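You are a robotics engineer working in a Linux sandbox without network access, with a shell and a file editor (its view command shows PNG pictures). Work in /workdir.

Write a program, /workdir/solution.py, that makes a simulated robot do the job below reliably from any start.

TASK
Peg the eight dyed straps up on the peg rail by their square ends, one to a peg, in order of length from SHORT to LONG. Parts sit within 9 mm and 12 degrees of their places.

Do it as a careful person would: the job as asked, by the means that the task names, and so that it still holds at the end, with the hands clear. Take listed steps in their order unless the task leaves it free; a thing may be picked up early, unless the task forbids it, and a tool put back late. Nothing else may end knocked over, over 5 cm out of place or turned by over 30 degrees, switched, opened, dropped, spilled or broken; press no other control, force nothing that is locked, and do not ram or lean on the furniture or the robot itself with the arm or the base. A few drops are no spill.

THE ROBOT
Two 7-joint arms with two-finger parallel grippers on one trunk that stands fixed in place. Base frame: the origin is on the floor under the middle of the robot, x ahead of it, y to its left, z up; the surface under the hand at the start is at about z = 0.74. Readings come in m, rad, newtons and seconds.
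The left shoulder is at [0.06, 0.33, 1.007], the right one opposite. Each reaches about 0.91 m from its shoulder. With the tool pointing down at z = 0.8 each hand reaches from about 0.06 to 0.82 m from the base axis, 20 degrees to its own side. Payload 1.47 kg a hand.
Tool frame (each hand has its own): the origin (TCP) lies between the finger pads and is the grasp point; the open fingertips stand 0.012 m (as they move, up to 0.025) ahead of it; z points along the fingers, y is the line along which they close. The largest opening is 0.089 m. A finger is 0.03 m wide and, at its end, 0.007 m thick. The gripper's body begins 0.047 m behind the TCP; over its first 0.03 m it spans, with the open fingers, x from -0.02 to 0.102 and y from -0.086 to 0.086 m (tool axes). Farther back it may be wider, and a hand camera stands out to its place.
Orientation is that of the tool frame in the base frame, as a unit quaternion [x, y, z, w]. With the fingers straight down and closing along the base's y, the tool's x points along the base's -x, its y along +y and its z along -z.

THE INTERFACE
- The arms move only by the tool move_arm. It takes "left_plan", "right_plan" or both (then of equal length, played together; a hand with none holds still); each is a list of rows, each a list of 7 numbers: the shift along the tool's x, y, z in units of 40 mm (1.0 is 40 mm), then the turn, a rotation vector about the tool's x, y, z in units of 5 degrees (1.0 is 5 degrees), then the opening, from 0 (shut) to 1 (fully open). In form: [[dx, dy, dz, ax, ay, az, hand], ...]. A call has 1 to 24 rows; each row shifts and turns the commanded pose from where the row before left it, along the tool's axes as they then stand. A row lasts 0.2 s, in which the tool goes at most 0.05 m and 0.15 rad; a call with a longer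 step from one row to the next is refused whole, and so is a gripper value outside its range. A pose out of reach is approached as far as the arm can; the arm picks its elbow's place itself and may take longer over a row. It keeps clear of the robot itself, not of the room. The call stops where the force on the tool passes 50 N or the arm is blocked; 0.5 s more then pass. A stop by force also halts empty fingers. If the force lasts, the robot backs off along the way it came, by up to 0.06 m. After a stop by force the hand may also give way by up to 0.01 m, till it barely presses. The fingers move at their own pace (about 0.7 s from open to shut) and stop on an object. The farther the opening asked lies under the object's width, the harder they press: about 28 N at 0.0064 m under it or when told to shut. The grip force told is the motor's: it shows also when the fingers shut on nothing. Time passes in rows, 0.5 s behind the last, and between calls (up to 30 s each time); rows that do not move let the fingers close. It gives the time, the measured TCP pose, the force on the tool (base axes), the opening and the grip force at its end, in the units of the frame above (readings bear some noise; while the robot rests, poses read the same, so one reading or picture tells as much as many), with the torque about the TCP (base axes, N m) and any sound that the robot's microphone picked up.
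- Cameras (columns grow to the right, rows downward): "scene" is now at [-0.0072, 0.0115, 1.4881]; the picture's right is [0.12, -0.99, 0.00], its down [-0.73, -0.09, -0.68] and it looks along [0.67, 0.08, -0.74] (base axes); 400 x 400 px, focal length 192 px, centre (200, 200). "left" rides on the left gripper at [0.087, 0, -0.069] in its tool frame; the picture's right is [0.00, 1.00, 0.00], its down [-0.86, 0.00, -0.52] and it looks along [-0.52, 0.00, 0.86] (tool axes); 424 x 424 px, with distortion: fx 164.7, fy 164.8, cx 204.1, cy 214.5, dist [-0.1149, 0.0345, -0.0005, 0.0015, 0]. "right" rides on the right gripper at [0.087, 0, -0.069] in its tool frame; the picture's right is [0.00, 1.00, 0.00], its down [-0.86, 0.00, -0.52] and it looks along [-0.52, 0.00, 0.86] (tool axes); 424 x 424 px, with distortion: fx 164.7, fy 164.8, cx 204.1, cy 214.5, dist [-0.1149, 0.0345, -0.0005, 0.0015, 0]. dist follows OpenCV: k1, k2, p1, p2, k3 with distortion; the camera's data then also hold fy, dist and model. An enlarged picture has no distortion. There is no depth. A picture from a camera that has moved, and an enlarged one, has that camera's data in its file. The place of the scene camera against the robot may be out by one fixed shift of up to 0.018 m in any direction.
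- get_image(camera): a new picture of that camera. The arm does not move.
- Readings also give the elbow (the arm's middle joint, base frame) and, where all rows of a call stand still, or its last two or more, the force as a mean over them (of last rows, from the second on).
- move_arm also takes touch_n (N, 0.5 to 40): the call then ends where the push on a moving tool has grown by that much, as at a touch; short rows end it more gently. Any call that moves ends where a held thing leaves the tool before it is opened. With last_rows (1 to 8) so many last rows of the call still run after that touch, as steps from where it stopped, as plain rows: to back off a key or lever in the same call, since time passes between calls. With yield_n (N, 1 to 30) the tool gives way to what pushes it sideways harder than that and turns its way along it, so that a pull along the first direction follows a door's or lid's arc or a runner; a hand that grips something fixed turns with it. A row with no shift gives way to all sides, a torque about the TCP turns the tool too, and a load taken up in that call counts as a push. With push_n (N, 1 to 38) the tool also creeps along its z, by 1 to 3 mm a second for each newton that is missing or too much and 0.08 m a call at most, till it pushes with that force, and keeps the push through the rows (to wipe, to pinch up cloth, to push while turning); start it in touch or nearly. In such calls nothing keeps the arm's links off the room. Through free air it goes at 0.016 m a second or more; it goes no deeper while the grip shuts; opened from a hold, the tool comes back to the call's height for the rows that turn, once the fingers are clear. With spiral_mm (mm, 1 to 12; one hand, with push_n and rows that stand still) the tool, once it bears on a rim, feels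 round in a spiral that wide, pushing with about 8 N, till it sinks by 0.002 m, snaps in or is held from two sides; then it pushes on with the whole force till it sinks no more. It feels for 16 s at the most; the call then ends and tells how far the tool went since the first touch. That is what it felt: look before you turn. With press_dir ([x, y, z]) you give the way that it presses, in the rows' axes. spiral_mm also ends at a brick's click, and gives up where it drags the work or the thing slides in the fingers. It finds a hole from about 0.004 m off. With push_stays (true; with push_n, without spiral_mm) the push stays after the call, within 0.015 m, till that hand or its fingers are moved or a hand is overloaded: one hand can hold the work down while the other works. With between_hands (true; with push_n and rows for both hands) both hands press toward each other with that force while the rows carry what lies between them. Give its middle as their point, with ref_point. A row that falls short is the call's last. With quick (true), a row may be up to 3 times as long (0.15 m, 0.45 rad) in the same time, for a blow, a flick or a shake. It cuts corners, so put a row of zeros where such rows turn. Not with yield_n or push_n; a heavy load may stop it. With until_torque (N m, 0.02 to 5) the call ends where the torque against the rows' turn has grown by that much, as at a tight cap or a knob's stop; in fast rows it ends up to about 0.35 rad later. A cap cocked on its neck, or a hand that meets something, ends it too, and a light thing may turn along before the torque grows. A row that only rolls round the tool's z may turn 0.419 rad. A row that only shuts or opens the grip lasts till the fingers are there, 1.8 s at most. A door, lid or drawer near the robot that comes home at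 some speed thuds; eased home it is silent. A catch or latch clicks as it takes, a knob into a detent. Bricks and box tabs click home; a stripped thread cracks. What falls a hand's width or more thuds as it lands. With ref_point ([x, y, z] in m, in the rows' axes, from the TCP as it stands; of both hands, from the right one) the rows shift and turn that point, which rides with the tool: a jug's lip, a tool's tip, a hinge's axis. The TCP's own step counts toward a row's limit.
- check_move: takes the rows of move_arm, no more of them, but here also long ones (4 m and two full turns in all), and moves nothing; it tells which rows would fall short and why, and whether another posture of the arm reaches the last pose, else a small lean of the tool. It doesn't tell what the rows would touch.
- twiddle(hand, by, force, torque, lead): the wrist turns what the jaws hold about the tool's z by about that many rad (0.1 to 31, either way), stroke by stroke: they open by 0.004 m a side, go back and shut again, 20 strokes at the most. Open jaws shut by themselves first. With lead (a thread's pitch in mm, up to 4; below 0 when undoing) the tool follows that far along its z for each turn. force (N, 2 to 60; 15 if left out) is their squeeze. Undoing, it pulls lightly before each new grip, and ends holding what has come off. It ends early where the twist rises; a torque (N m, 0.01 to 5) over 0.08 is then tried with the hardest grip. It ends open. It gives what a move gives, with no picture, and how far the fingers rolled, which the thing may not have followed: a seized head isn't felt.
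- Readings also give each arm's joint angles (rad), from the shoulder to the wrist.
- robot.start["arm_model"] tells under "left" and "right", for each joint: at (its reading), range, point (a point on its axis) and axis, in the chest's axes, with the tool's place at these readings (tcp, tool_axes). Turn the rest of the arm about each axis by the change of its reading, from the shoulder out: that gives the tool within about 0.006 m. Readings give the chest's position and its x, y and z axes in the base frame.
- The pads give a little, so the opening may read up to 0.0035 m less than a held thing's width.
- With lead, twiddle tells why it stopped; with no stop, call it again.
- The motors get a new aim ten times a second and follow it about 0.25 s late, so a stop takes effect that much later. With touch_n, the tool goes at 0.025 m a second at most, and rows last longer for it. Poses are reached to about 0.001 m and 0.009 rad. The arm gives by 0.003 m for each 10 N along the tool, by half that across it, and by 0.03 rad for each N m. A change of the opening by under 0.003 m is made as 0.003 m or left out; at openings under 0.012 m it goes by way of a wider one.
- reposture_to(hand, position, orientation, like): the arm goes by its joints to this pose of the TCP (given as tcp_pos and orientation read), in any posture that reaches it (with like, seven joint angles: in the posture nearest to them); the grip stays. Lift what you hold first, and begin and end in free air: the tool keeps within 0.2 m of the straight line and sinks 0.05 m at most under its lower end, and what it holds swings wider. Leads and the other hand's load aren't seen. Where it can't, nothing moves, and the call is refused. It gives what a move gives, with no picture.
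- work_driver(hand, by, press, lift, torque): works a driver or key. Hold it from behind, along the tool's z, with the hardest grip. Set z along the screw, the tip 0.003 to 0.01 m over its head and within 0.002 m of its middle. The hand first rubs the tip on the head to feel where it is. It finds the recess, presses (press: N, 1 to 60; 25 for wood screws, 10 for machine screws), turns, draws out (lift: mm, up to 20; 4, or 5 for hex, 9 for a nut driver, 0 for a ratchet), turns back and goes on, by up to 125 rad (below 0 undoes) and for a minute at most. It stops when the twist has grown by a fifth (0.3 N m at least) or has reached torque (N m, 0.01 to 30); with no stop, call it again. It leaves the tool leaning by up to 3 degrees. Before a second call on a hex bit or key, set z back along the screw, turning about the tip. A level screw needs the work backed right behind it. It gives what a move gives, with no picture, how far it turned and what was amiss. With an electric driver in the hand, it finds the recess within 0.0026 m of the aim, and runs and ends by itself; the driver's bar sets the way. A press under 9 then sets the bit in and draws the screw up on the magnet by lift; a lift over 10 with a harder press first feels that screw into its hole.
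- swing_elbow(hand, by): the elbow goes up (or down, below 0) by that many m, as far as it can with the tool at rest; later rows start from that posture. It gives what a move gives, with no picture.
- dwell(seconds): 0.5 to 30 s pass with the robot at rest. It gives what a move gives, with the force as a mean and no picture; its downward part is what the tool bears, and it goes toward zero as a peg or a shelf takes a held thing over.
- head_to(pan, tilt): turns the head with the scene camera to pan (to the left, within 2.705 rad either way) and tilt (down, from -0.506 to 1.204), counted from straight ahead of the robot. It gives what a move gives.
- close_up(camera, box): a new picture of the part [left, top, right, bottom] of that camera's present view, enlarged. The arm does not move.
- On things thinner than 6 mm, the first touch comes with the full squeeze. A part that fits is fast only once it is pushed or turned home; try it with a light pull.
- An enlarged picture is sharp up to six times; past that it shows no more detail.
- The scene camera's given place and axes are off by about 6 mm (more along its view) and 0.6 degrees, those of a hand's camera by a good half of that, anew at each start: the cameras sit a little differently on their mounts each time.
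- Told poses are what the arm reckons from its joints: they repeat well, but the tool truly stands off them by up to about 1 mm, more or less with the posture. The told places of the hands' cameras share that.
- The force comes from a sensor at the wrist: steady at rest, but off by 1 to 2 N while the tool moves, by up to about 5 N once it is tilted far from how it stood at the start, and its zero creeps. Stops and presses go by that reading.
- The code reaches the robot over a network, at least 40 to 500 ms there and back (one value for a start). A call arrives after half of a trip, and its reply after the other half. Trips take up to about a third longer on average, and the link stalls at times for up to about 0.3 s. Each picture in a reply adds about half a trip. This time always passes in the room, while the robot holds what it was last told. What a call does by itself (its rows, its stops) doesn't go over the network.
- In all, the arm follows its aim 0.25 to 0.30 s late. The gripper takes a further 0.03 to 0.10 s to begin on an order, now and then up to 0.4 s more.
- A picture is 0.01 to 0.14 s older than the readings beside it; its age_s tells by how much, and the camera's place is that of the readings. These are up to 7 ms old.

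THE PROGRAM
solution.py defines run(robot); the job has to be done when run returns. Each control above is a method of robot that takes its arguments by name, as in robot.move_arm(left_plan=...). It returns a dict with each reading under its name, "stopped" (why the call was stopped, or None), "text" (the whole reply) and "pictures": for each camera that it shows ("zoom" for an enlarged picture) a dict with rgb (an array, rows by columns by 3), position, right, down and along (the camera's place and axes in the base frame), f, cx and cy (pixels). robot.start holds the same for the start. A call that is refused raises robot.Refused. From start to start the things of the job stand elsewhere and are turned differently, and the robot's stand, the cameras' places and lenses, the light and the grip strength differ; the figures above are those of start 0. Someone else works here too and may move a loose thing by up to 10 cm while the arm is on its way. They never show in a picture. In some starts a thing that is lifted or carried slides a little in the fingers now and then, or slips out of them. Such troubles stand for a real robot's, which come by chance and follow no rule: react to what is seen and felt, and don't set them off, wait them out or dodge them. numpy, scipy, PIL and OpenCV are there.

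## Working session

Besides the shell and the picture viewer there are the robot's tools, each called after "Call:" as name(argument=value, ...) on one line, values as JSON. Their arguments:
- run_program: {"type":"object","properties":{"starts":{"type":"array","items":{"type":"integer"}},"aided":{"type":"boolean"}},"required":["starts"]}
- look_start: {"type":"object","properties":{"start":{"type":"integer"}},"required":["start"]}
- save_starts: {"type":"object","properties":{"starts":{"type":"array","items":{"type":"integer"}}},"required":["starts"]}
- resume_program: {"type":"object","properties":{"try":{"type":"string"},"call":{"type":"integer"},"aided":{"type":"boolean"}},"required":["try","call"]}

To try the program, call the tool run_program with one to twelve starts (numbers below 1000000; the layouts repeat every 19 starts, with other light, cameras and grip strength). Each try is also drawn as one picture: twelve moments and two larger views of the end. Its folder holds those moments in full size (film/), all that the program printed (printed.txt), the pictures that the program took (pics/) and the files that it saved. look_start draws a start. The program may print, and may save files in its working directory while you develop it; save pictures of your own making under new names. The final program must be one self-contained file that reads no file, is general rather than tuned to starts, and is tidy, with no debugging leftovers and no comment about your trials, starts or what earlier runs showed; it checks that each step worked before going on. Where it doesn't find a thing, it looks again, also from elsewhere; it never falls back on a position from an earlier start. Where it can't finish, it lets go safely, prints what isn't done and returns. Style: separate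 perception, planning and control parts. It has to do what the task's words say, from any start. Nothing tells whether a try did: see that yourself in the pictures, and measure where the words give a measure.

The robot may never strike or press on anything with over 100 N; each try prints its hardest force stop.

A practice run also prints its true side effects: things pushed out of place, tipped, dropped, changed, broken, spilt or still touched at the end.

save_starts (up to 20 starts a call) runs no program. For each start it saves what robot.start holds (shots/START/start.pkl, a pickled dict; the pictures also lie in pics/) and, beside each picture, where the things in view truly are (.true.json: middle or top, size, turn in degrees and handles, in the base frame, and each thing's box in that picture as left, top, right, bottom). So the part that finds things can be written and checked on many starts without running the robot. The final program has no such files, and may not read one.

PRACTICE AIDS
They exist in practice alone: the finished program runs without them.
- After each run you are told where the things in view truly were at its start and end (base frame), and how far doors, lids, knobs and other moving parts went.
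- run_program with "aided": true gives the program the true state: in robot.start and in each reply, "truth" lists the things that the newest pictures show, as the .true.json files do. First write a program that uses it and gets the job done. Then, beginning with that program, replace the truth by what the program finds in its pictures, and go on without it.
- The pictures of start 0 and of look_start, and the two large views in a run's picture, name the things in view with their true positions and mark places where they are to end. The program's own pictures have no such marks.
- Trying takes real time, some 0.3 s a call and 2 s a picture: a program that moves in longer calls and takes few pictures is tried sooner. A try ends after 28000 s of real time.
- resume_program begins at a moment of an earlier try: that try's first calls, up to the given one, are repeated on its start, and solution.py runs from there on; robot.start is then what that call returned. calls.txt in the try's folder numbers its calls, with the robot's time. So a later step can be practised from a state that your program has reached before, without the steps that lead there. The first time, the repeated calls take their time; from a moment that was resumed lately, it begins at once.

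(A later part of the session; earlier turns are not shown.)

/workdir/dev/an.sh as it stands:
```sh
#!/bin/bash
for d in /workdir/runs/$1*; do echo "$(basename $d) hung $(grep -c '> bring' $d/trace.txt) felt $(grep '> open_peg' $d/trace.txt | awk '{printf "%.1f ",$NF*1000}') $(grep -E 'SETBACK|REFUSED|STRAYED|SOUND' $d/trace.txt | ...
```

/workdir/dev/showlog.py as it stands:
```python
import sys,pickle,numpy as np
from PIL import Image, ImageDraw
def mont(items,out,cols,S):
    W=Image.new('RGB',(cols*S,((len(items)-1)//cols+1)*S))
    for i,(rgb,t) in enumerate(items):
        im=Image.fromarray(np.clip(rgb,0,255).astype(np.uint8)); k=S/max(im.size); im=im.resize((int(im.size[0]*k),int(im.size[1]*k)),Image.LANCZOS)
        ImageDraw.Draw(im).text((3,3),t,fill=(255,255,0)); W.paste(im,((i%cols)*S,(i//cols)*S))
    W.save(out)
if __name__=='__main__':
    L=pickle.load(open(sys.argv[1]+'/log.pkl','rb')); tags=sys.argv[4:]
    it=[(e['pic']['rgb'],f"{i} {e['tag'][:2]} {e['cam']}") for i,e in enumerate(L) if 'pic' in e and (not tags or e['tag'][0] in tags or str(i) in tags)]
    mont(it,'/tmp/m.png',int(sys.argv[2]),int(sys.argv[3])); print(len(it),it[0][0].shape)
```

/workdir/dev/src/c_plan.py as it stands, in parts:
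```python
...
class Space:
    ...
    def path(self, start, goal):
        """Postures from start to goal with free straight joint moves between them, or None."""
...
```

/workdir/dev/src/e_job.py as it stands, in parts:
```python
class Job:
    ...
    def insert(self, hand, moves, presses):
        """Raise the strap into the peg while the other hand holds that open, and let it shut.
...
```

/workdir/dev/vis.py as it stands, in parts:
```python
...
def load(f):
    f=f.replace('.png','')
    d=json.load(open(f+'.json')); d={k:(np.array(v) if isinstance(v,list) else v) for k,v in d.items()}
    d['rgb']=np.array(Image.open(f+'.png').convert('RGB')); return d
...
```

```bash
cd /workdir && dev/an.sh 029 | cut -c1-400; grep -n "===== bring" -A75 runs/029_start6668/trace.txt | head -150 | cut -c1-260
```

```text
029_start190 hung 8 felt -1.1 -0.9 -0.9 -1.2 -0.8 -1.3 -1.1 -0.9  
029_start1907 hung 8 felt -1.1 -0.9 -0.7 -0.1 -0.4 -0.2 0.1 -0.1  
029_start2859 hung 8 felt -0.5 -0.5 -0.1 -0.5 -1.0 -0.6 -0.7 -0.8  
029_start3810 hung 8 felt 0.6 0.1 -0.4 -0.5 -0.4 -1.0 -0.6 -1.3  
029_start4762 hung 8 felt -2.1 -1.6 -1.1 -0.6 -0.3 0.3 1.2 2.0  
029_start5714 hung 8 felt -2.2 -3.0 -3.2 -3.1 -2.1 -2.2 -1.6 -3.5  
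029_start6668 hung 8 felt 0.6 0.7 0.0 0.1 1.2 -0.2 -0.3 -0.5  SETBACK bring the peg does not hold the strap;SETBACK approach the strap lies out of reach;SETBACK bring the strap lies out of reach;SETBACK approach the strap lies out of reach;SETBACK bring the strap lies out of reach;SETBACK approach the strap lies out of reach;SETBACK bring the strap lies out of reach;SETBACK bring the right arm was
029_start7611 hung 8 felt -1.2 -1.3 -1.5 -1.5 -1.5 -1.9 -2.2 -2.2  SETBACK see_held the strap is not seen in the hand;SETBACK bring the strap is not seen in the hand;SETBACK see_held the strap is not seen in the hand;SETBACK bring the strap is not seen in the hand;
029_start8565 hung 8 felt -0.7 -0.5 0.3 1.0 1.8 3.3 4.0 4.8 5.6  SETBACK see_held the strap is not seen in the hand;SETBACK bring the strap is not seen in the hand;
029_start9517 hung 8 felt 2.1 2.0 1.9 1.7 1.9 1.4 1.7 1.3  
31:===== bring _ 0 0
32-t34.0 move r [0.3196, -0.3041, 1.1498] F [-0.1, -0.1, 0.0] w 0.0359  
33-t35.5 repo r [0.3962, -0.2079, 1.0052] F [0.2, 0.0, 0.3] w 0.0359 dq 0.00 
34-t36.9 repo r [0.3673, -0.1255, 0.8422] F [0.1, 0.2, 0.1] w 0.0359 dq 0.04 
35-pic 8 see_lying right
36-> find_lying S([413.9, -130.6, 759.5] d[-0.995, 0.098, 0.0] L110.3) -> S([414.1, -129.8, 759.5] d[-0.996, 0.092, 0.0] L109.6)
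37-> approach 0 0 -> right 0.047 0 rev=False peg=True
38-t38.9 move r [0.367, -0.1253, 0.7972] F [0.1, 0.0, 0.1] w 0.0359  
39-t40.6 move r [0.3671, -0.1253, 0.7721] F [-0.3, -0.2, -0.1] w 0.0356  
40-t41.7 move r [0.3671, -0.1256, 0.7729] F [0.1, 0.0, 0.2] w 0.0187  
41-pic 9 see_held right
42-> find_held [0.3671, -0.1256, 0.7729] S([414.1, -129.9, 759.5] d[-0.996, 0.092, -0.0] L109.6) 0.2500 -> S([414.1, -129.9, 759.5] d[-0.996, 0.092, -0.0] L109.6)
43-> see_held right S([-47.3, 0.0, 13.2] d[1.0, -0.0, 0.004] L109.6) 0.2500 -> S([-47.3, -0.0, 13.2] d[1.0, -0.0, 0.004] L109.6)
44-t43.2 move r [0.3671, -0.1259, 0.7982] F [-0.2, 0.1, 0.1] w 0.0187  
45-t44.1 move r [0.3672, -0.126, 0.7979] F [-0.1, -0.1, -0.1] w 0.0187  
46-t45.9 move r [0.3667, -0.1257, 0.8587] F [0.0, -0.2, 0.0] w 0.0187  
47-t47.8 repo r [0.443, -0.0789, 0.8755] F [-0.1, -0.1, -0.2] w 0.0187 dq 0.08 
48-t49.7 repo r [0.4926, 0.1103, 0.9548] F [0.1, -0.1, 0.1] w 0.0187 dq 0.03 
49-t50.8 repo r [0.5168, 0.1591, 0.9758] F [0.0, -0.3, -0.1] w 0.0187 dq 0.02 
50-pic 10 see_held right
51-> find_held [0.5168, 0.1591, 0.9758] S([529.7, 159.3, 1023.2] d[0.01, -0.003, -1.0] L109.6) 0.4400 -> S([529.7, 159.3, 1023.2] d[0.01, -0.003, -1.0] L109.6)
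52-> see_held right S([-47.3, 0.0, 13.2] d[1.0, -0.0, 0.004] L109.6) -> S([-47.3, 0.0, 13.2] d[1.0, -0.0, 0.004] L109.6)
53-t52.9 move l [0.3197, 0.3041, 1.1499] F [-0.6, 0.0, -0.2] w 0.0  
54-t54.5 repo l [0.4242, 0.2877, 1.1219] F [-0.7, 0.5, -0.1] w 0.0 dq 0.01 
55-t56.2 repo l [0.4839, 0.241, 1.1011] F [-0.9, 1.1, 0.8] w 0.0 dq 0.00 
56-t57.8 repo l [0.4889, 0.1829, 1.0912] F [-0.7, 1.9, 1.1] w 0.0 dq 0.01 
57-t59.1 move r [0.5311, 0.1599, 0.9386] F [-0.1, 0.1, 0.2] w 0.0187  
58-pic 11 see_held right
59-> find_held [0.5311, 0.1599, 0.9386] S([544.4, 160.0, 985.9] d[0.001, 0.0, -1.0] L109.6) 0.4400 -> S([544.4, 160.0, 985.9] d[0.001, 0.0, -1.0] L109.6)
60-> see_held right S([-47.3, 0.0, 13.2] d[1.0, -0.0, 0.004] L109.6) -> S([-47.3, -0.0, 13.2] d[1.0, -0.0, 0.004] L109.6)
61-t60.8 move r [0.5613, 0.1599, 0.9378] F [-0.3, 0.1, -0.1] w 0.0187  
62-t62.3 move l [0.5393, 0.1676, 1.0688] F [-1.6, 2.0, 0.9] w 0.0  
63-t64.5 move l [0.5487, 0.1677, 1.0683] F [-2.6, 2.1, 1.2] w 0.0  stopped in row 7 (left hand): the force on the tool changed by as much as was asked; the commanded pose now lies on the row's line, as far along as th
64-t65.8 move l [0.5616, 0.1677, 1.0696] F [-10.8, 4.1, 3.5] w 0.0  
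65-> open_peg left [0.5394, 0.1678, 1.0686] -> 0.0006
66-t66.7 move r [0.5615, 0.1598, 0.9383] F [0.1, -0.1, -0.3] w 0.0187  
67-t69.0 move r [0.5635, 0.16, 0.9653] F [-0.1, 0.0, -0.2] w 0.0  stopped in row 2 (right hand): the held thing left the tool; the commanded pose is now the measured one
68-t70.1 move r [0.5616, 0.1596, 0.9375] F [-0.1, 0.1, 0.1] w 0.0  
69-t71.0 move r [0.5576, 0.1594, 0.9383] F [0.2, 0.0, -0.1] w 0.0  
70-t72.8 move r [0.5596, 0.1599, 0.965] F [0.1, 0.0, -0.2] w 0.0  
71-t73.7 move r [0.5604, 0.1599, 0.965] F [-0.1, -0.2, -0.3] w 0.0  
72-t75.2 move l [0.5363, 0.1678, 1.0699] F [-0.9, 1.8, 0.8] w 0.0  
73-t77.5 move l [0.4861, 0.1835, 1.0924] F [-1.7, 1.6, 1.4] w 0.0  
74-t79.6 move r [0.5606, 0.16, 0.9611] F [0.0, 0.0, -0.1] w 0.0  
75-t80.5 move r [0.5605, 0.16, 0.9644] F [-0.1, -0.1, 0.0] w 0.0  
76-t82.0 move r [0.561, 0.1597, 0.9377] F [0.1, -0.1, 0.0] w 0.0  
77-t83.5 move r [0.5298, 0.16, 0.9377] F [0.1, -0.2, -0.1] w 0.0  
78-t85.2 move r [0.5152, 0.1596, 0.9752] F [0.2, -0.1, 0.1] w 0.0  
79-t86.9 repo l [0.482, 0.243, 1.1021] F [-0.9, 0.8, 0.7] w 0.0 dq 0.02 
80-t88.5 repo l [0.4222, 0.2893, 1.1229] F [-0.9, 0.4, 0.1] w 0.0 dq 0.01 
81-t90.2 repo l [0.3192, 0.304, 1.1505] F [-0.2, 0.1, -0.1] w 0.0 dq 0.04 
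82-SETBACK bring the peg does not hold the strap
83-===== survey _
84-t92.9 repo r [0.4866, 0.0292, 1.0332] F [0.1, 0.0, 0.0] w 0.0 dq 0.04 
85-t94.5 repo r [0.4093, -0.0605, 1.0677] F [0.3, -0.1, -0.2] w 0.0 dq 0.01 
86-t95.9 repo r [0.4011, -0.2392, 1.1092] F [0.1, 0.0, -0.1] w 0.0 dq 0.00 
87-t97.3 repo r [0.3193, -0.3039, 1.1496] F [0.1, -0.1, -0.1] w 0.0 dq 0.04 
88-pic 12 scan_table scene
89-pic 13 scan_table scene
90-> scan_table scene -> S([446.5, -186.1, 759.5] d[-0.995, 0.097, 0.0] L185.5) S([472.8, 20.3, 759.5] d[-0.995, 0.097, 0.0] L198.9) S([446.0, -29.3, 759.5] d[-0.995, 0.097, 0.0] L154.6) S([419.3, -235.7, 759.5] d[-0.995, 0.097, 0.0] L140.4) S([470.8, -83.9, 7
91-> survey -> None
92:===== bring _ 0 1
93-SETBACK approach the strap lies out of reach
94-SETBACK bring the strap lies out of reach
95-===== survey _
96-pic 14 scan_table scene
97-pic 15 scan_table scene
98-> scan_table scene -> S([446.3, -186.1, 759.5] d[-0.995, 0.097, 0.0] L185.4) S([472.8, 20.3, 759.5] d[-0.995, 0.097, 0.0] L199.0) S([445.9, -29.3, 759.5] d[-0.995, 0.097, 0.0] L154.6) S([419.3, -235.8, 759.5] d[-0.995, 0.096, 0.0] L140.4) S([470.8, -83.9, 7
99-> survey -> None
100:===== bring _ 0 2
101-SETBACK approach the strap lies out of reach
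102-SETBACK bring the strap lies out of reach
103-===== survey _
104-pic 16 scan_table scene
105-pic 17 scan_table scene
106-> scan_table scene -> S([446.3, -186.1, 759.5] d[-0.995, 0.097, 0.0] L185.4) S([472.8, 20.3, 759.5] d[-0.995, 0.096, 0.0] L199.0) S([446.0, -29.3, 759.5] d[-0.995, 0.097, 0.0] L154.6) S([419.3, -235.8, 759.5] d[-0.995, 0.097, 0.0] L140.5) S([470.8, -83.9, 
107-> survey -> None
108:===== bring _ 0 3
109-SETBACK approach the strap lies out of reach
110-SETBACK bring the strap lies out of reach
111-===== survey _
112-pic 18 scan_table scene
113-pic 19 scan_table scene
114-> scan_table scene -> S([446.3, -186.1, 759.5] d[-0.995, 0.096, 0.0] L185.4) S([472.8, 20.2, 759.5] d[-0.995, 0.097, 0.0] L199.0) S([446.0, -29.3, 759.5] d[-0.995, 0.097, 0.0] L154.6) S([419.3, -235.8, 759.5] d[-0.995, 0.097, 0.0] L140.4) S([470.8, -83.9, 
115-> survey -> None
116:===== bring _ 1 0
117-t146.3 move r [0.3195, -0.3038, 1.1495] F [-0.1, -0.2, -0.2] w 0.0359  
118-t148.0 repo r [0.3985, -0.252, 0.9954] F [-0.2, -0.1, 0.0] w 0.0359 dq 0.03 
119-t149.6 repo r [0.3976, -0.1161, 0.8598] F [-0.5, -0.6, -0.4] w 0.0359 dq 0.03 
120-t151.4 repo r [0.4067, 0.0415, 0.9336] F [-0.4, -0.4, -0.6] w 0.0359 dq 0.05 
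121-t152.6 repo r [0.3866, 0.081, 0.8423] F [-0.2, -0.1, 0.1] w 0.0359 dq 0.08 
122-pic 20 see_lying right
123-> find_lying S([440.6, 75.3, 759.5] d[-0.995, 0.1, 0.0] L124.4) -> S([441.2, 77.1, 759.5] d[-0.996, 0.093, 0.0] L124.5)
124-> approach 1 0 -> right 0.054 0 rev=False peg=True
125-t154.6 move r [0.3869, 0.0825, 0.7975] F [-0.1, -0.1, -0.2] w 0.0359  
126-t156.4 move r [0.3865, 0.0819, 0.7728] F [0.1, 0.1, -0.1] w 0.0359  
127-t157.7 move r [0.3866, 0.0817, 0.7725] F [-0.2, 0.0, 0.0] w 0.0187  
128-pic 21 see_held right
129-> find_held [0.3866, 0.0817, 0.7725] S([441.2, 76.6, 759.5] d[-0.996, 0.094, 0.0] L124.5) 0.2500 -> S([441.2, 76.6, 759.5] d[-0.996, 0.094, 0.0] L124.5)
130-> see_held right S([-54.8, 0.0, 13.0] d[1.0, -0.0, 0.0] L124.5) 0.2500 -> S([-54.8, 0.0, 13.0] d[1.0, -0.0, 0.0] L124.5)
131-t159.1 move r [0.3873, 0.0818, 0.7973] F [-0.2, 0.0, -0.3] w 0.0187  
132-t160.1 move r [0.387, 0.082, 0.7978] F [-0.2, -0.1, -0.2] w 0.0187  
133-t161.8 move r [0.3869, 0.0823, 0.8579] F [-0.1, 0.0, -0.4] w 0.0187  
134-t163.3 repo r [0.4679, 0.0701, 0.8576] F [-0.3, -0.3, -0.4] w 0.0187 dq 0.01 
135-t164.7 repo r [0.5045, 0.1003, 0.9566] F [-0.3, 0.3, -0.1] w 0.0143 dq 0.08 
136-t165.4 repo r [0.5045, 0.1003, 0.9567] F [0.1, 0.0, -0.1] w 0.0 dq 0.13 stopped (right hand): the held thing left the tool; the commanded pose is now the measured one
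137-SETBACK bring the right arm was stopped: stopped (right hand): the held thing left the tool; the commanded pose is now the measured one
138-===== survey _
139-t168.3 repo r [0.5071, -0.0675, 0.9772] F [0.0, 0.2, -0.2] w 0.0 dq 0.02 
140-t170.0 repo r [0.446, -0.1906, 1.0334] F [-0.1, 0.0, -0.6] w 0.0 dq 0.01 
141-t171.7 repo r [0.3801, -0.1974, 1.1043] F [-0.3, -0.2, -0.3] w 0.0 dq 0.01 
142-t173.2 repo r [0.3195, -0.3041, 1.1502] F [-0.5, 0.0, -0.4] w 0.0 dq 0.04 
143-pic 22 scan_table scene
144-pic 23 scan_table scene
145-> scan_table scene -> S([446.2, -186.0, 759.5] d[-0.995, 0.097, 0.0] L185.3) S([472.8, 20.3, 759.5] d[-0.995, 0.097, 0.0] L198.9) S([446.0, -29.3, 759.5] d[-0.995, 0.097, 0.0] L154.6) S([419.3, -235.6, 759.5] d[-0.995, 0.097, 0.0] L140.4) S([470.8, -83.9, 
146-> survey -> None
147:===== bring _ 1 1
148-t181.5 move r [0.3197, -0.3042, 1.1498] F [-0.2, -0.2, -0.3] w 0.0359  
149-t183.9 repo r [0.4769, -0.153, 1.053] F [-0.2, 0.0, -0.2] w 0.0359 dq 0.01 
150-t186.3 repo r [0.4608, 0.0905, 0.8476] F [-0.2, -0.1, -0.2] w 0.0359 dq 0.03 
151-pic 24 see_lying right
152-> find_lying S([641.7, 66.0, 759.5] d[-0.907, 0.42, 0.0] L124.4) -> None
153-t193.4 move r [0.4605, 0.0906, 0.8462] F [-0.1, -0.2, -0.1] w 0.0884  
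154-pic 25 see_lying right
155-> find_lying S([641.7, 66.0, 759.5] d[-0.907, 0.42, 0.0] L124.4) -> S([662.1, 70.2, 741.5] d[-0.915, 0.404, 0.0] L119.5)
156-t197.3 move r [0.4605, 0.0907, 0.8463] F [-0.1, -0.1, 0.0] w 0.0356  
157-t204.2 move r [0.4605, 0.0907, 0.8463] F [0.1, -0.1, 0.1] w 0.0356  
158-t205.5 repo r [0.4597, 0.0968, 0.8382] F [-0.2, 0.1, -0.3] w 0.0356 dq 0.03 
159-pic 26 see_lying right
160-> find_lying S([662.1, 70.2, 741.5] d[-0.915, 0.404, 0.0] L119.5) -> None
161-t211.6 move r [0.46, 0.0967, 0.8384] F [-0.3, -0.1, -0.4] w 0.0889  
162-pic 27 see_lying right
163-> find_lying S([662.1, 70.2, 741.5] d[-0.915, 0.404, 0.0] L119.5) -> S([660.8, 70.7, 742.5] d[-0.922, 0.385, 0.036] L125.1)
164-t215.3 move r [0.46, 0.0967, 0.8384] F [-0.2, -0.1, -0.3] w 0.0359  
165-> approach 1 1 -> right 0.052 30 rev=False peg=False
166-t218.1 move r [0.6007, 0.096, 0.7935] F [-0.5, 0.2, -0.1] w 0.0359  
167-t219.8 move r [0.6012, 0.0957, 0.7686] F [-0.1, 0.0, -0.4] w 0.0359  
168-t221.1 move r [0.6012, 0.0957, 0.7685] F [-0.1, -0.1, 0.0] w 0.0192  
169-t222.2 move r [0.6014, 0.0956, 0.7934] F [0.0, -0.2, -0.5] w 0.0192  
170-t224.9 move r [0.4603, 0.0948, 0.7939] F [-0.1, 0.0, -0.3] w 0.0192  
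171-t226.6 move r [0.4598, 0.095, 0.8537] F [-0.2, 0.0, -0.3] w 0.0187  
172-t228.1 repo r [0.3731, 0.0822, 0.8714] F [0.0, 0.0, -0.1] w 0.0187 dq 0.05 
173-t229.8 move r [0.376, 0.0816, 0.8075] F [0.0, -0.3, -0.5] w 0.0187  
174-===== put_down _ right _
175-t230.7 move r [0.3758, 0.0818, 0.8077] F [0.0, -0.2, -0.2] w 0.0187  
176-t232.4 move r [0.3753, 0.0822, 0.7846] F [0.3, -0.1, 2.0] w 0.0187  
177-t233.6 move r [0.3752, 0.082, 0.7829] F [0.0, 0.0, -0.3] w 0.0359  
178-t234.7 move r [0.3755, 0.0815, 0.8086] F [0.0, -0.1, -0.2] w 0.0359  
179-t236.2 move r [0.3748, 0.0812, 0.8534] F [-0.1, 0.0, -0.2] w 0.0359  
180-> put_down right -> None
```

View /workdir/runs/029_start6668/film.png

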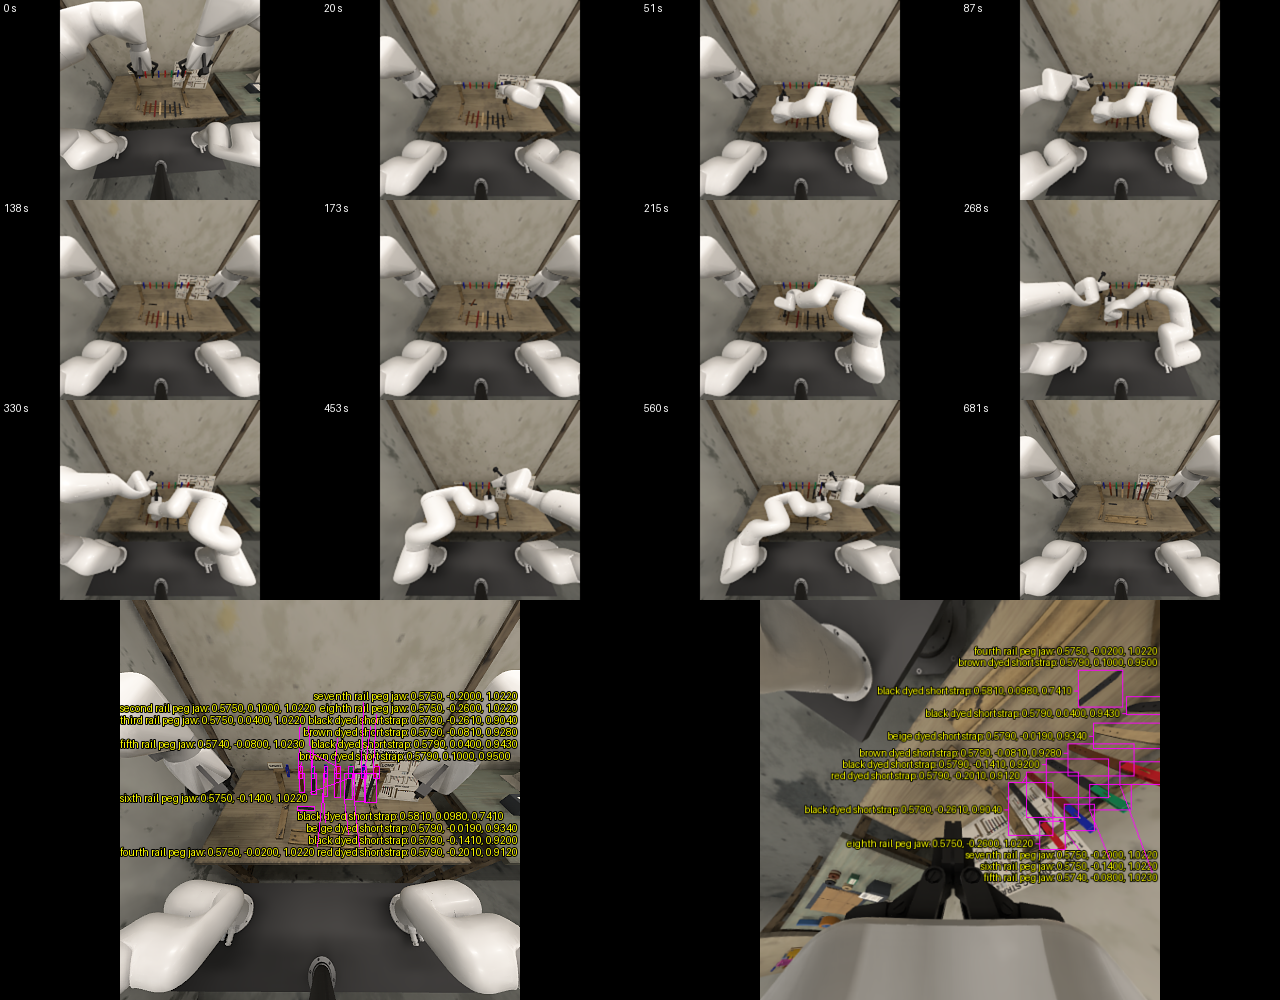

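```bash
cd /workdir && grep -n "===== bring _ 0 0" -A95 runs/029_start7611/trace.txt | grep -v "see_held right S\|see_held left S" | cut -c1-210 | head -80; echo; grep -n "===== bring _ 0 0" -A62 runs/029_start8565/trace.txt | grep -v "see_held right S\|see_held left S"| cut -c1-210
```

```text
32:===== bring _ 0 0
33-t45.9 move l [0.3197, 0.3042, 1.1498] F [0.2, 0.0, -0.1] w 0.0356  
34-t48.9 repo l [0.6019, 0.3463, 1.24] F [0.3, 0.6, -0.1] w 0.0356 dq 0.03 
35-t50.9 repo l [0.7442, 0.112, 1.2341] F [1.3, 0.8, 0.1] w 0.0356 dq 0.04 
36-t53.1 repo l [0.62, -0.1094, 0.9704] F [-0.1, 0.6, 0.0] w 0.0356 dq 0.01 
37-t55.7 repo l [0.589, -0.0221, 0.847] F [-0.1, 0.6, 0.0] w 0.0356 dq 0.04 
38-pic 8 see_lying left
39-> find_lying S([642.2, -28.8, 759.5] d[-0.992, 0.125, 0.0] L109.7) -> S([642.3, -29.7, 759.5] d[-0.993, 0.119, 0.0] L110.6)
40-> approach 0 0 -> left 0.047 22 rev=False peg=True
41-t58.9 move l [0.5888, -0.0235, 0.8018] F [0.0, 0.2, 0.0] w 0.0356  
42-t61.0 move l [0.5888, -0.0233, 0.777] F [0.0, 0.3, -0.1] w 0.0356  
43-t62.6 move l [0.5887, -0.0233, 0.7774] F [-0.1, 0.1, 0.4] w 0.0188  
44-pic 9 see_held left
45-> find_held [0.5887, -0.0233, 0.7774] S([642.3, -29.7, 759.5] d[-0.993, 0.119, 0.0] L110.6) 0.2500 -> S([642.3, -29.7, 759.5] d[-0.993, 0.119, 0.0] L110.6)
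47-t65.0 move l [0.5886, -0.023, 0.8022] F [0.0, 0.4, 0.0] w 0.0188  
48-t66.3 move l [0.5885, -0.0231, 0.802] F [-0.1, 0.2, -0.3] w 0.0188  
49-t68.9 move l [0.5882, -0.0235, 0.8608] F [0.3, 0.3, -0.3] w 0.0188  
50-t71.3 repo l [0.6883, 0.068, 0.911] F [0.4, 0.8, -0.2] w 0.0188 dq 0.10 
51-t73.6 repo l [0.6549, 0.1662, 0.9387] F [0.8, 0.7, 0.3] w 0.0188 dq 0.05 
52-t75.3 repo l [0.7034, 0.2591, 0.9734] F [0.9, 0.9, 0.6] w 0.0188 dq 0.03 
53-pic 10 see_held left
54-> find_held [0.7034, 0.2591, 0.9734] S([731.5, 259.1, 1022.8] d[-0.195, 0.002, -0.981] L110.6) 0.4400 -> None
55-SETBACK see_held the strap is not seen in the hand
56-t80.6 repo l [0.6848, 0.1883, 0.9393] F [0.6, 0.6, 0.0] w 0.0188 dq 0.04 
57-t82.4 repo l [0.6225, 0.0996, 0.9198] F [0.1, 0.7, -0.2] w 0.0188 dq 0.11 
58-t84.3 repo l [0.6438, 0.0286, 0.9144] F [0.0, 0.4, -0.2] w 0.0188 dq 0.09 
59-t86.5 repo l [0.5887, -0.0226, 0.8602] F [0.1, 0.2, 0.2] w 0.0188 dq 0.06 
60-t88.3 move l [0.5886, -0.0233, 0.8012] F [0.2, 0.7, -0.4] w 0.0188  
61-===== put_down _ left _
62-t89.5 move l [0.5889, -0.0229, 0.8015] F [0.2, 0.3, -0.3] w 0.0188  
63-t91.9 move l [0.5889, -0.023, 0.7774] F [-0.1, 0.5, 0.3] w 0.0188  stopped in row 2 (left hand): the force on the tool changed by as much as was asked; the commanded pose now lies on the row's line, as far a
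64-t93.4 move l [0.5889, -0.023, 0.7774] F [0.2, 0.4, -0.3] w 0.036  
65-t95.0 move l [0.5887, -0.0226, 0.8014] F [0.0, 0.2, 0.0] w 0.036  
66-t97.6 move l [0.5888, -0.0236, 0.8463] F [-0.3, 0.9, -0.5] w 0.036  
67-> put_down left -> None
68-SETBACK bring the strap is not seen in the hand
69-===== survey _
70-t99.9 repo l [0.7785, 0.0706, 1.198] F [0.3, 0.9, -0.4] w 0.036 dq 0.07 
71-t102.2 repo l [0.6536, 0.3712, 1.2787] F [0.1, 1.0, 0.2] w 0.036 dq 0.02 
72-t104.5 repo l [0.3189, 0.304, 1.1495] F [0.6, 0.6, -0.2] w 0.036 dq 0.04 
73-pic 11 scan_table scene
74-pic 12 scan_table scene
75-> scan_table scene -> S([705.6, 120.6, 759.5] d[-0.992, 0.127, 0.0] L199.4) S([677.3, 71.9, 759.5] d[-0.992, 0.125, 0.0] L155.0) S([642.2, -28.8, 759.5] d[-0.992, 0.125, 0.0] L109.8) S([703.4, 225.7, 759.5] 
76-> survey -> None
77-===== bring _ 0 1
78-t116.2 move l [0.3194, 0.304, 1.1496] F [0.2, 0.3, 0.0] w 0.036  
79-t118.4 repo l [0.6017, 0.3462, 1.2399] F [-0.2, 0.8, -0.1] w 0.036 dq 0.01 
80-t120.4 repo l [0.7441, 0.1099, 1.2336] F [0.5, 0.5, 0.2] w 0.036 dq 0.04 
81-t122.6 repo l [0.621, -0.1108, 0.9706] F [-0.1, 0.5, 0.1] w 0.036 dq 0.03 
82-t124.4 repo l [0.5895, -0.022, 0.846] F [0.1, 0.4, 0.0] w 0.036 dq 0.04 
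83-pic 13 see_lying left
84-> find_lying S([642.2, -28.8, 759.5] d[-0.992, 0.125, 0.0] L109.7) -> S([641.9, -29.9, 759.5] d[-0.993, 0.12, 0.0] L110.6)
85-> approach 0 1 -> left 0.047 22 rev=False peg=True
86-t127.3 move l [0.5881, -0.0242, 0.801] F [-0.1, 0.6, 0.0] w 0.036  
87-t129.4 move l [0.5885, -0.024, 0.776] F [0.1, 0.4, 0.0] w 0.036  
88-t131.0 move l [0.5883, -0.0238, 0.7765] F [-0.1, 0.3, 0.0] w 0.0188  
89-pic 14 see_held left
90-> find_held [0.5883, -0.0238, 0.7765] S([641.8, -30.3, 759.5] d[-0.993, 0.12, -0.0] L110.6) 0.2500 -> S([641.8, -30.3, 759.5] d[-0.993, 0.12, -0.0] L110.6)
92-t133.4 move l [0.5882, -0.024, 0.8014] F [0.4, 0.1, -0.3] w 0.0188  
93-t134.7 move l [0.5884, -0.0238, 0.8009] F [-0.1, 0.6, -0.2] w 0.0188  
94-t136.5 move l [0.5883, -0.0235, 0.861] F [0.3, 0.1, -0.4] w 0.0188  
95-t138.7 repo l [0.6887, 0.0676, 0.9113] F [0.3, 0.7, 0.0] w 0.0188 dq 0.10 
96-t141.0 repo l [0.6548, 0.1663, 0.9386] F [0.6, 0.9, 0.1] w 0.0188 dq 0.06 
97-t142.7 repo l [0.7033, 0.2592, 0.9731] F [0.4, 0.9, 0.1] w 0.0188 dq 0.03 
98-pic 15 see_held left
99-> find_held [0.7033, 0.2592, 0.9731] S([730.8, 259.0, 1022.5] d[-0.2, 0.004, -0.98] L110.6) 0.4400 -> None
100-SETBACK see_held the strap is not seen in the hand
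101-t147.4 repo l [0.6852, 0.1873, 0.9409] F [0.6, 0.8, 0.7] w 0.0188 dq 0.05 
102-t149.2 repo l [0.6222, 0.0995, 0.9205] F [0.2, 0.9, -0.3] w 0.0188 dq 0.11 
103-t151.2 repo l [0.6437, 0.0275, 0.9157] F [-0.1, 0.8, -0.1] w 0.0188 dq 0.07 
104-t153.2 repo l [0.5882, -0.0239, 0.8616] F [0.2, 0.2, -0.2] w 0.0188 dq 0.04 
105-t155.3 move l [0.5885, -0.0236, 0.8005] F [0.1, 0.7, -0.2] w 0.0188  
106-===== put_down _ left _
107-t156.6 move l [0.5887, -0.0234, 0.8009] F [0.0, 0.3, 0.1] w 0.0188  
108-t158.7 move l [0.5886, -0.0235, 0.7765] F [-0.1, 0.5, -0.1] w 0.0188  
109-t160.1 move l [0.5887, -0.0233, 0.7765] F [0.0, 0.5, 0.0] w 0.036  
110-t161.6 move l [0.5884, -0.0237, 0.8015] F [-0.2, 0.2, -0.1] w 0.036  
111-t163.4 move l [0.5886, -0.0237, 0.846] F [0.2, 0.3, 0.0] w 0.036  
112-> put_down left -> None
113-SETBACK bring the strap is not seen in the hand

32:===== bring _ 0 0
33-t38.1 move l [0.32, 0.304, 1.1499] F [0.2, 0.3, -0.1] w 0.0359  
34-t40.8 repo l [0.6379, 0.344, 1.2491] F [0.4, -0.1, 0.1] w 0.0359 dq 0.04 
35-t42.7 repo l [0.7448, 0.0474, 1.1594] F [-0.6, -0.2, -0.2] w 0.0359 dq 0.04 
36-t44.8 repo l [0.5589, -0.0268, 0.8464] F [0.0, 0.0, -0.2] w 0.0359 dq 0.02 
37-pic 8 see_lying left
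38-> find_lying S([613.3, -36.4, 759.5] d[-0.986, 0.165, 0.0] L110.8) -> S([616.3, -34.5, 759.5] d[-0.986, 0.165, 0.0] L110.6)
39-> approach 0 0 -> left 0.047 22 rev=False peg=True
40-t47.8 move l [0.5631, -0.0257, 0.801] F [0.1, 0.2, -0.1] w 0.0359  
41-t49.5 move l [0.5633, -0.025, 0.7759] F [-0.2, 0.0, 0.0] w 0.0359  
42-t50.7 move l [0.5633, -0.0252, 0.7757] F [-0.2, 0.0, 0.1] w 0.0189  
43-pic 9 see_held left
44-> find_held [0.5633, -0.0252, 0.7757] S([616.3, -34.2, 759.5] d[-0.986, 0.168, 0.0] L110.6) 0.2500 -> S([616.3, -34.2, 759.5] d[-0.986, 0.168, 0.0] L110.6)
46-t52.4 move l [0.5631, -0.026, 0.8013] F [0.0, 0.2, 0.1] w 0.0189  
47-t53.4 move l [0.5631, -0.0258, 0.8011] F [0.0, 0.1, -0.1] w 0.0189  
48-t54.9 move l [0.5625, -0.0256, 0.8617] F [-0.1, -0.1, -0.2] w 0.0189  
49-t56.9 repo l [0.6794, 0.0979, 0.9017] F [-0.4, -0.2, -0.2] w 0.0189 dq 0.11 
50-t58.9 repo l [0.664, 0.1918, 0.9494] F [-0.3, -0.2, -0.2] w 0.0189 dq 0.05 
51-t60.2 repo l [0.7027, 0.2617, 0.9737] F [-0.6, -0.1, -0.3] w 0.0189 dq 0.04 
52-pic 10 see_held left
53-> find_held [0.7027, 0.2617, 0.9737] S([729.4, 261.4, 1023.1] d[-0.201, 0.0, -0.98] L110.6) 0.4400 -> S([729.4, 261.4, 1023.1] d[-0.201, 0.0, -0.98] L110.6)
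55-t62.5 move r [0.3198, -0.3038, 1.1498] F [0.3, 0.3, 0.0] w 0.0  
56-t64.3 repo r [0.5512, -0.1789, 1.1869] F [0.6, 0.0, 0.1] w 0.0 dq 0.02 
57-t67.0 repo r [0.6974, 0.0156, 1.1642] F [0.7, 0.0, -0.2] w 0.0 dq 0.04 
58-t68.8 repo r [0.6885, 0.2317, 1.0828] F [0.8, -0.4, 0.1] w 0.0 dq 0.19 
59-t70.3 move l [0.7185, 0.2611, 0.9361] F [-0.4, -0.3, 0.1] w 0.0189  
60-pic 11 see_held left
61-> find_held [0.7185, 0.2611, 0.9361] S([745.2, 260.9, 985.5] d[-0.201, -0.001, -0.98] L110.6) 0.4400 -> S([745.2, 260.9, 985.5] d[-0.201, -0.001, -0.98] L110.6)
63-t72.2 move l [0.7492, 0.2613, 0.9366] F [-0.4, -0.4, -0.3] w 0.0189  
64-t74.6 move r [0.7393, 0.2504, 1.0643] F [0.9, -0.4, 0.2] w 0.0  
65-t76.8 move r [0.7479, 0.2504, 1.0647] F [0.5, -0.2, 0.6] w 0.0  stopped in row 7 (right hand): the force on the tool changed by as much as was asked; the commanded pose now lies on the row's line, as far alo
66-t78.1 move r [0.751, 0.2535, 1.0664] F [-5.6, 0.9, 1.0] w 0.0  
67-t79.1 move r [0.754, 0.2503, 1.0671] F [-6.4, 4.3, 1.7] w 0.0  
68-t80.2 move r [0.7574, 0.2465, 1.0676] F [-7.2, 4.5, 1.6] w 0.0  
69-> open_peg right [0.7399, 0.2504, 1.0649] -> -0.0007
70-t81.1 move l [0.7491, 0.2611, 0.937] F [-0.4, -0.4, -0.2] w 0.0189  
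71-t83.0 move l [0.7509, 0.2606, 0.9634] F [2.0, -0.5, -1.6] w 0.0189  
72-t84.6 move l [0.7611, 0.2613, 0.9594] F [-0.3, -0.2, -0.1] w 0.0189  
73-t86.4 move r [0.7316, 0.2487, 1.0651] F [0.7, -0.5, -0.1] w 0.0  
74-t89.0 move r [0.6807, 0.2327, 1.0818] F [1.1, -0.4, -0.2] w 0.0  
75-t91.2 move l [0.7628, 0.2611, 0.9593] F [1.9, -0.4, 3.0] w 0.0189  
76-t92.2 move l [0.7625, 0.2611, 0.9593] F [2.2, -0.2, 0.5] w 0.0189  
77-pic 12 see_held left
78-> find_held [0.7625, 0.2611, 0.9593] S([779.1, 260.8, 1012.9] d[-0.008, 0.001, -1.0] L110.6) 0.4400 -> None
79-SETBACK see_held the strap is not seen in the hand
80-t95.2 move l [0.7492, 0.2614, 0.9366] F [-0.5, -0.4, 0.2] w 0.0189  
81-t96.8 move l [0.7181, 0.2622, 0.9369] F [-0.4, -0.4, 0.1] w 0.0189  
82-t98.6 move l [0.7029, 0.2621, 0.9733] F [-0.5, 0.0, -0.3] w 0.0189  
83-t101.1 repo r [0.6831, 0.0344, 1.1613] F [0.7, 0.0, 0.1] w 0.0 dq 0.03 
84-t102.9 repo r [0.5436, -0.165, 1.185] F [0.0, 0.0, 0.6] w 0.0 dq 0.01 
85-t104.6 repo r [0.3196, -0.3036, 1.1491] F [0.0, 0.2, 0.0] w 0.0 dq 0.04 
86-t107.6 repo l [0.68, 0.1833, 0.9348] F [-0.4, -0.3, -0.2] w 0.0189 dq 0.04 
87-t109.1 repo l [0.6074, 0.0883, 0.9086] F [-0.5, -0.4, -0.1] w 0.0189 dq 0.04 
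88-t110.7 repo l [0.6139, 0.0299, 0.8993] F [-0.2, 0.1, -0.1] w 0.0189 dq 0.07 
89-t112.4 repo l [0.5619, -0.026, 0.8616] F [-0.1, 0.0, -0.1] w 0.0189 dq 0.01 
90-t114.2 move l [0.5622, -0.0252, 0.8014] F [-0.4, 0.2, 0.3] w 0.0189  
91-===== put_down _ left _
92-t115.2 move l [0.5623, -0.0253, 0.8015] F [-0.3, 0.2, 0.1] w 0.0189  
93-t116.9 move l [0.5626, -0.0256, 0.776] F [0.0, 0.3, 0.5] w 0.0189  
94-t118.1 move l [0.5622, -0.0258, 0.776] F [0.0, 0.2, 0.2] w 0.0359  
```

```bash
cd /workdir && python3 dev/showlog.py runs/029_start7611 4 330 see_held | head -1; python3 - <<'E'
import sys; sys.path.insert(0,'/workdir/dev')
import pickle
from showlog import mont
A=pickle.load(open('/workdir/runs/029_start7611/log.pkl','rb')); B=pickle.load(open('/workdir/runs/029_start8565/log.pkl','rb')); C=pickle.load(open('/workdir/runs/029_start6668/log.pkl','rb'))
mont([(L[i]['pic']['rgb'],f'{n} {i}') for L,n,ii in((A,7611,(9,10)),(B,8565,(11,12)),(C,6668,(10,11,24,25,26,27,12,22))) for i in ii],'/tmp/m.png',4,330)
E
```

```text
36 (424, 424, 3)
```

View /tmp/m.png

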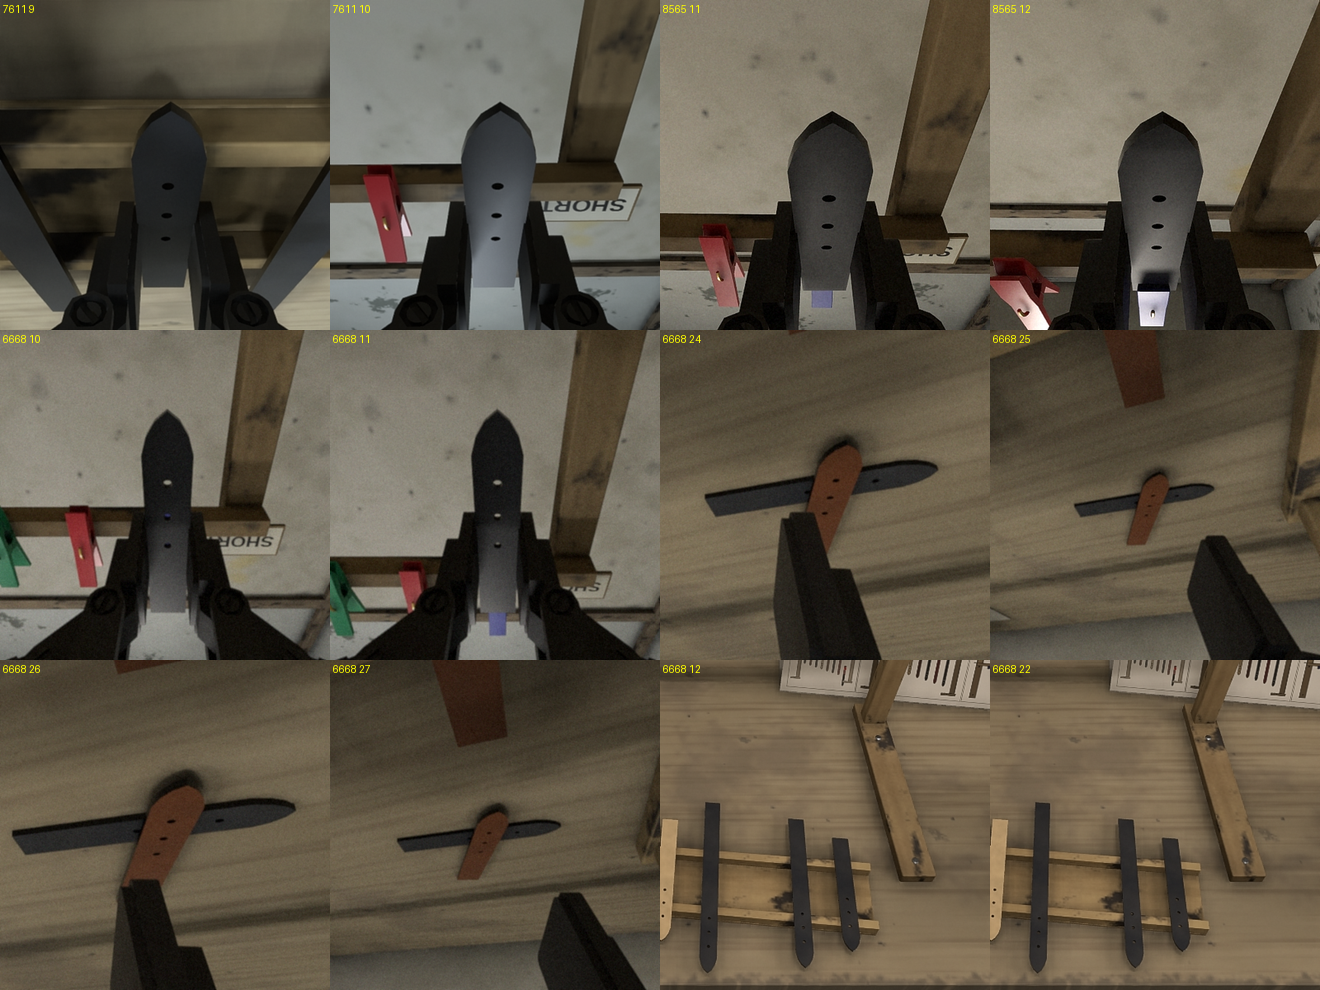

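```bash
cd /workdir/dev && cat data.py | head -60; cat t8.py | head -50; ls ../shots | head -30 | tr '\n' ' '
```

```text
import sys,pickle,glob,time,os
sys.path.insert(0,'/workdir/dev')
for f in 'a_head b_see c_plan'.split(): exec(compile(open(f'/workdir/dev/src/{f}.py').read(),f,'exec'))
from showlog import mont
DOWN=turned(y=np.pi)
np.set_printoptions(precision=2,suppress=True,linewidth=170)
def logs(pat=('019*','020*')):
    for d in sorted(sum([glob.glob('/workdir/runs/'+p) for p in pat],[])):
        if not os.path.exists(d+'/log.pkl'): continue
        L=pickle.load(open(d+'/log.pkl','rb'))
        if len(L)>5: yield d.split('start')[1],L
def tag(L,t): return [e for e in L if e['tag'][0]==t]
def tool(e,h=None):
    h=h or e['cam']; return Pose(e['reading'][h+'_tcp_pos'],Rotation.from_quat(e['reading'][h+'_orientation']).as_matrix())
def corrections(L): return {e['cam']:mount_correction(View(e['pic']),tool(e),e['reading'][e['cam']+'_grip_width']) for e in tag(L,'fingers')}
def true_strap(T,L):
    for t in T:
        if 'dyed' in t['name'] and abs(max(t['size'])-L)<0.005: return t
def as_strap(t):
    L=max(t['size']); R=(turned(z=np.radians(t['yaw']+90))@DOWN).R
    return Strap(Pose(np.r_[t['centre'][:2],np.mean(t['foot_top_z'])]-R[:,0]*L/2,R),L)
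def draw(v,S,col=(255,255,0),im=None):
    im=np.ascontiguousarray(v.rgb.astype(np.uint8)) if im is None else im
    for s in S:
        for p in v.pixels(s.pose@outline(s.length)[0]): cv2.circle(im,(int(round(p[0])),int(round(p[1]))),1,col,-1)
    return im
from t7 import *
for s in map(int,sys.argv[1:]):
    st=pickle.load(open(f'/workdir/shots/{s}/start.pkl','rb')); arms={h:Arm(st,h) for h in HANDS}
    rail,S=layout(s); hung={}; print('==',s,rail.pose.p,end=' ')
    Q={h:np.array(st[h+'_joint angles']) for h in HANDS}; t0=time.time()
    def go(h,q,ob,w=OPENING,load=None):
        sp=Space(arms,h,Q[OTHER[h]],ob,w,load); p=sp.path(Q[h],q); g=sp.gap(np.array([Q[h],q])).min(); Q[h]=q
        return ('X' if p is None else f'{sum(abs(a-b).max() for a,b in zip(p,p[1:])):.0f}')+(f'(g{g*1000:.0f})' if g<0.015 else '')
    print([go(h,PARK,furniture(None,{},[])) for h in HANDS],np.round(arms['left'].pose(PARK).p,2))
    for i,strap in enumerate(S):
        ob=furniture(rail,hung,S)
        pl=plan_fetch({h:Space(arms,h,PARK,ob) for h in HANDS},Q,rail,strap,i)
        if not pl: print(i,'NOPLAN',end=' | '); continue
        h,g,q0,q1=pl; o=OTHER[h]; held=Strap(g.inverse(),strap.length); r=[go(o,PARK,ob),go(h,q0,ob)]
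        sp=Space(arms,h,PARK,ob); q,c1=sp.trace(q0[None],fetch_moves(rail,strap,g)); Q[h]=q[0]
        r.append(go(h,q1,ob,0.019,held)); M=hang_moves(rail,i,held)
        qa,c2=sp.trace(q1[None],M[:5])
        pp=plan_press(Space(arms,o,qa[0],ob,0),Q[o],rail,i,o)
        r.append(go(o,pp[1],ob,0) if pp else 'NOPRESS'); Q[h]=sp.trace(q1[None],M)[0][0]; hung[i]=strap.length
        print(f'{h[0]}{np.degrees(np.arcsin(-held.pose.R[2,0])):.0f} {c1[0]:.1f} {c2[0]:.1f}',','.join(r),end=' | ')
    print(f't{time.time()-t0:.0f}')
0 1 10 11 12 13 14 15 16 17 18 2 3 4 5 6 7 8 9 
```

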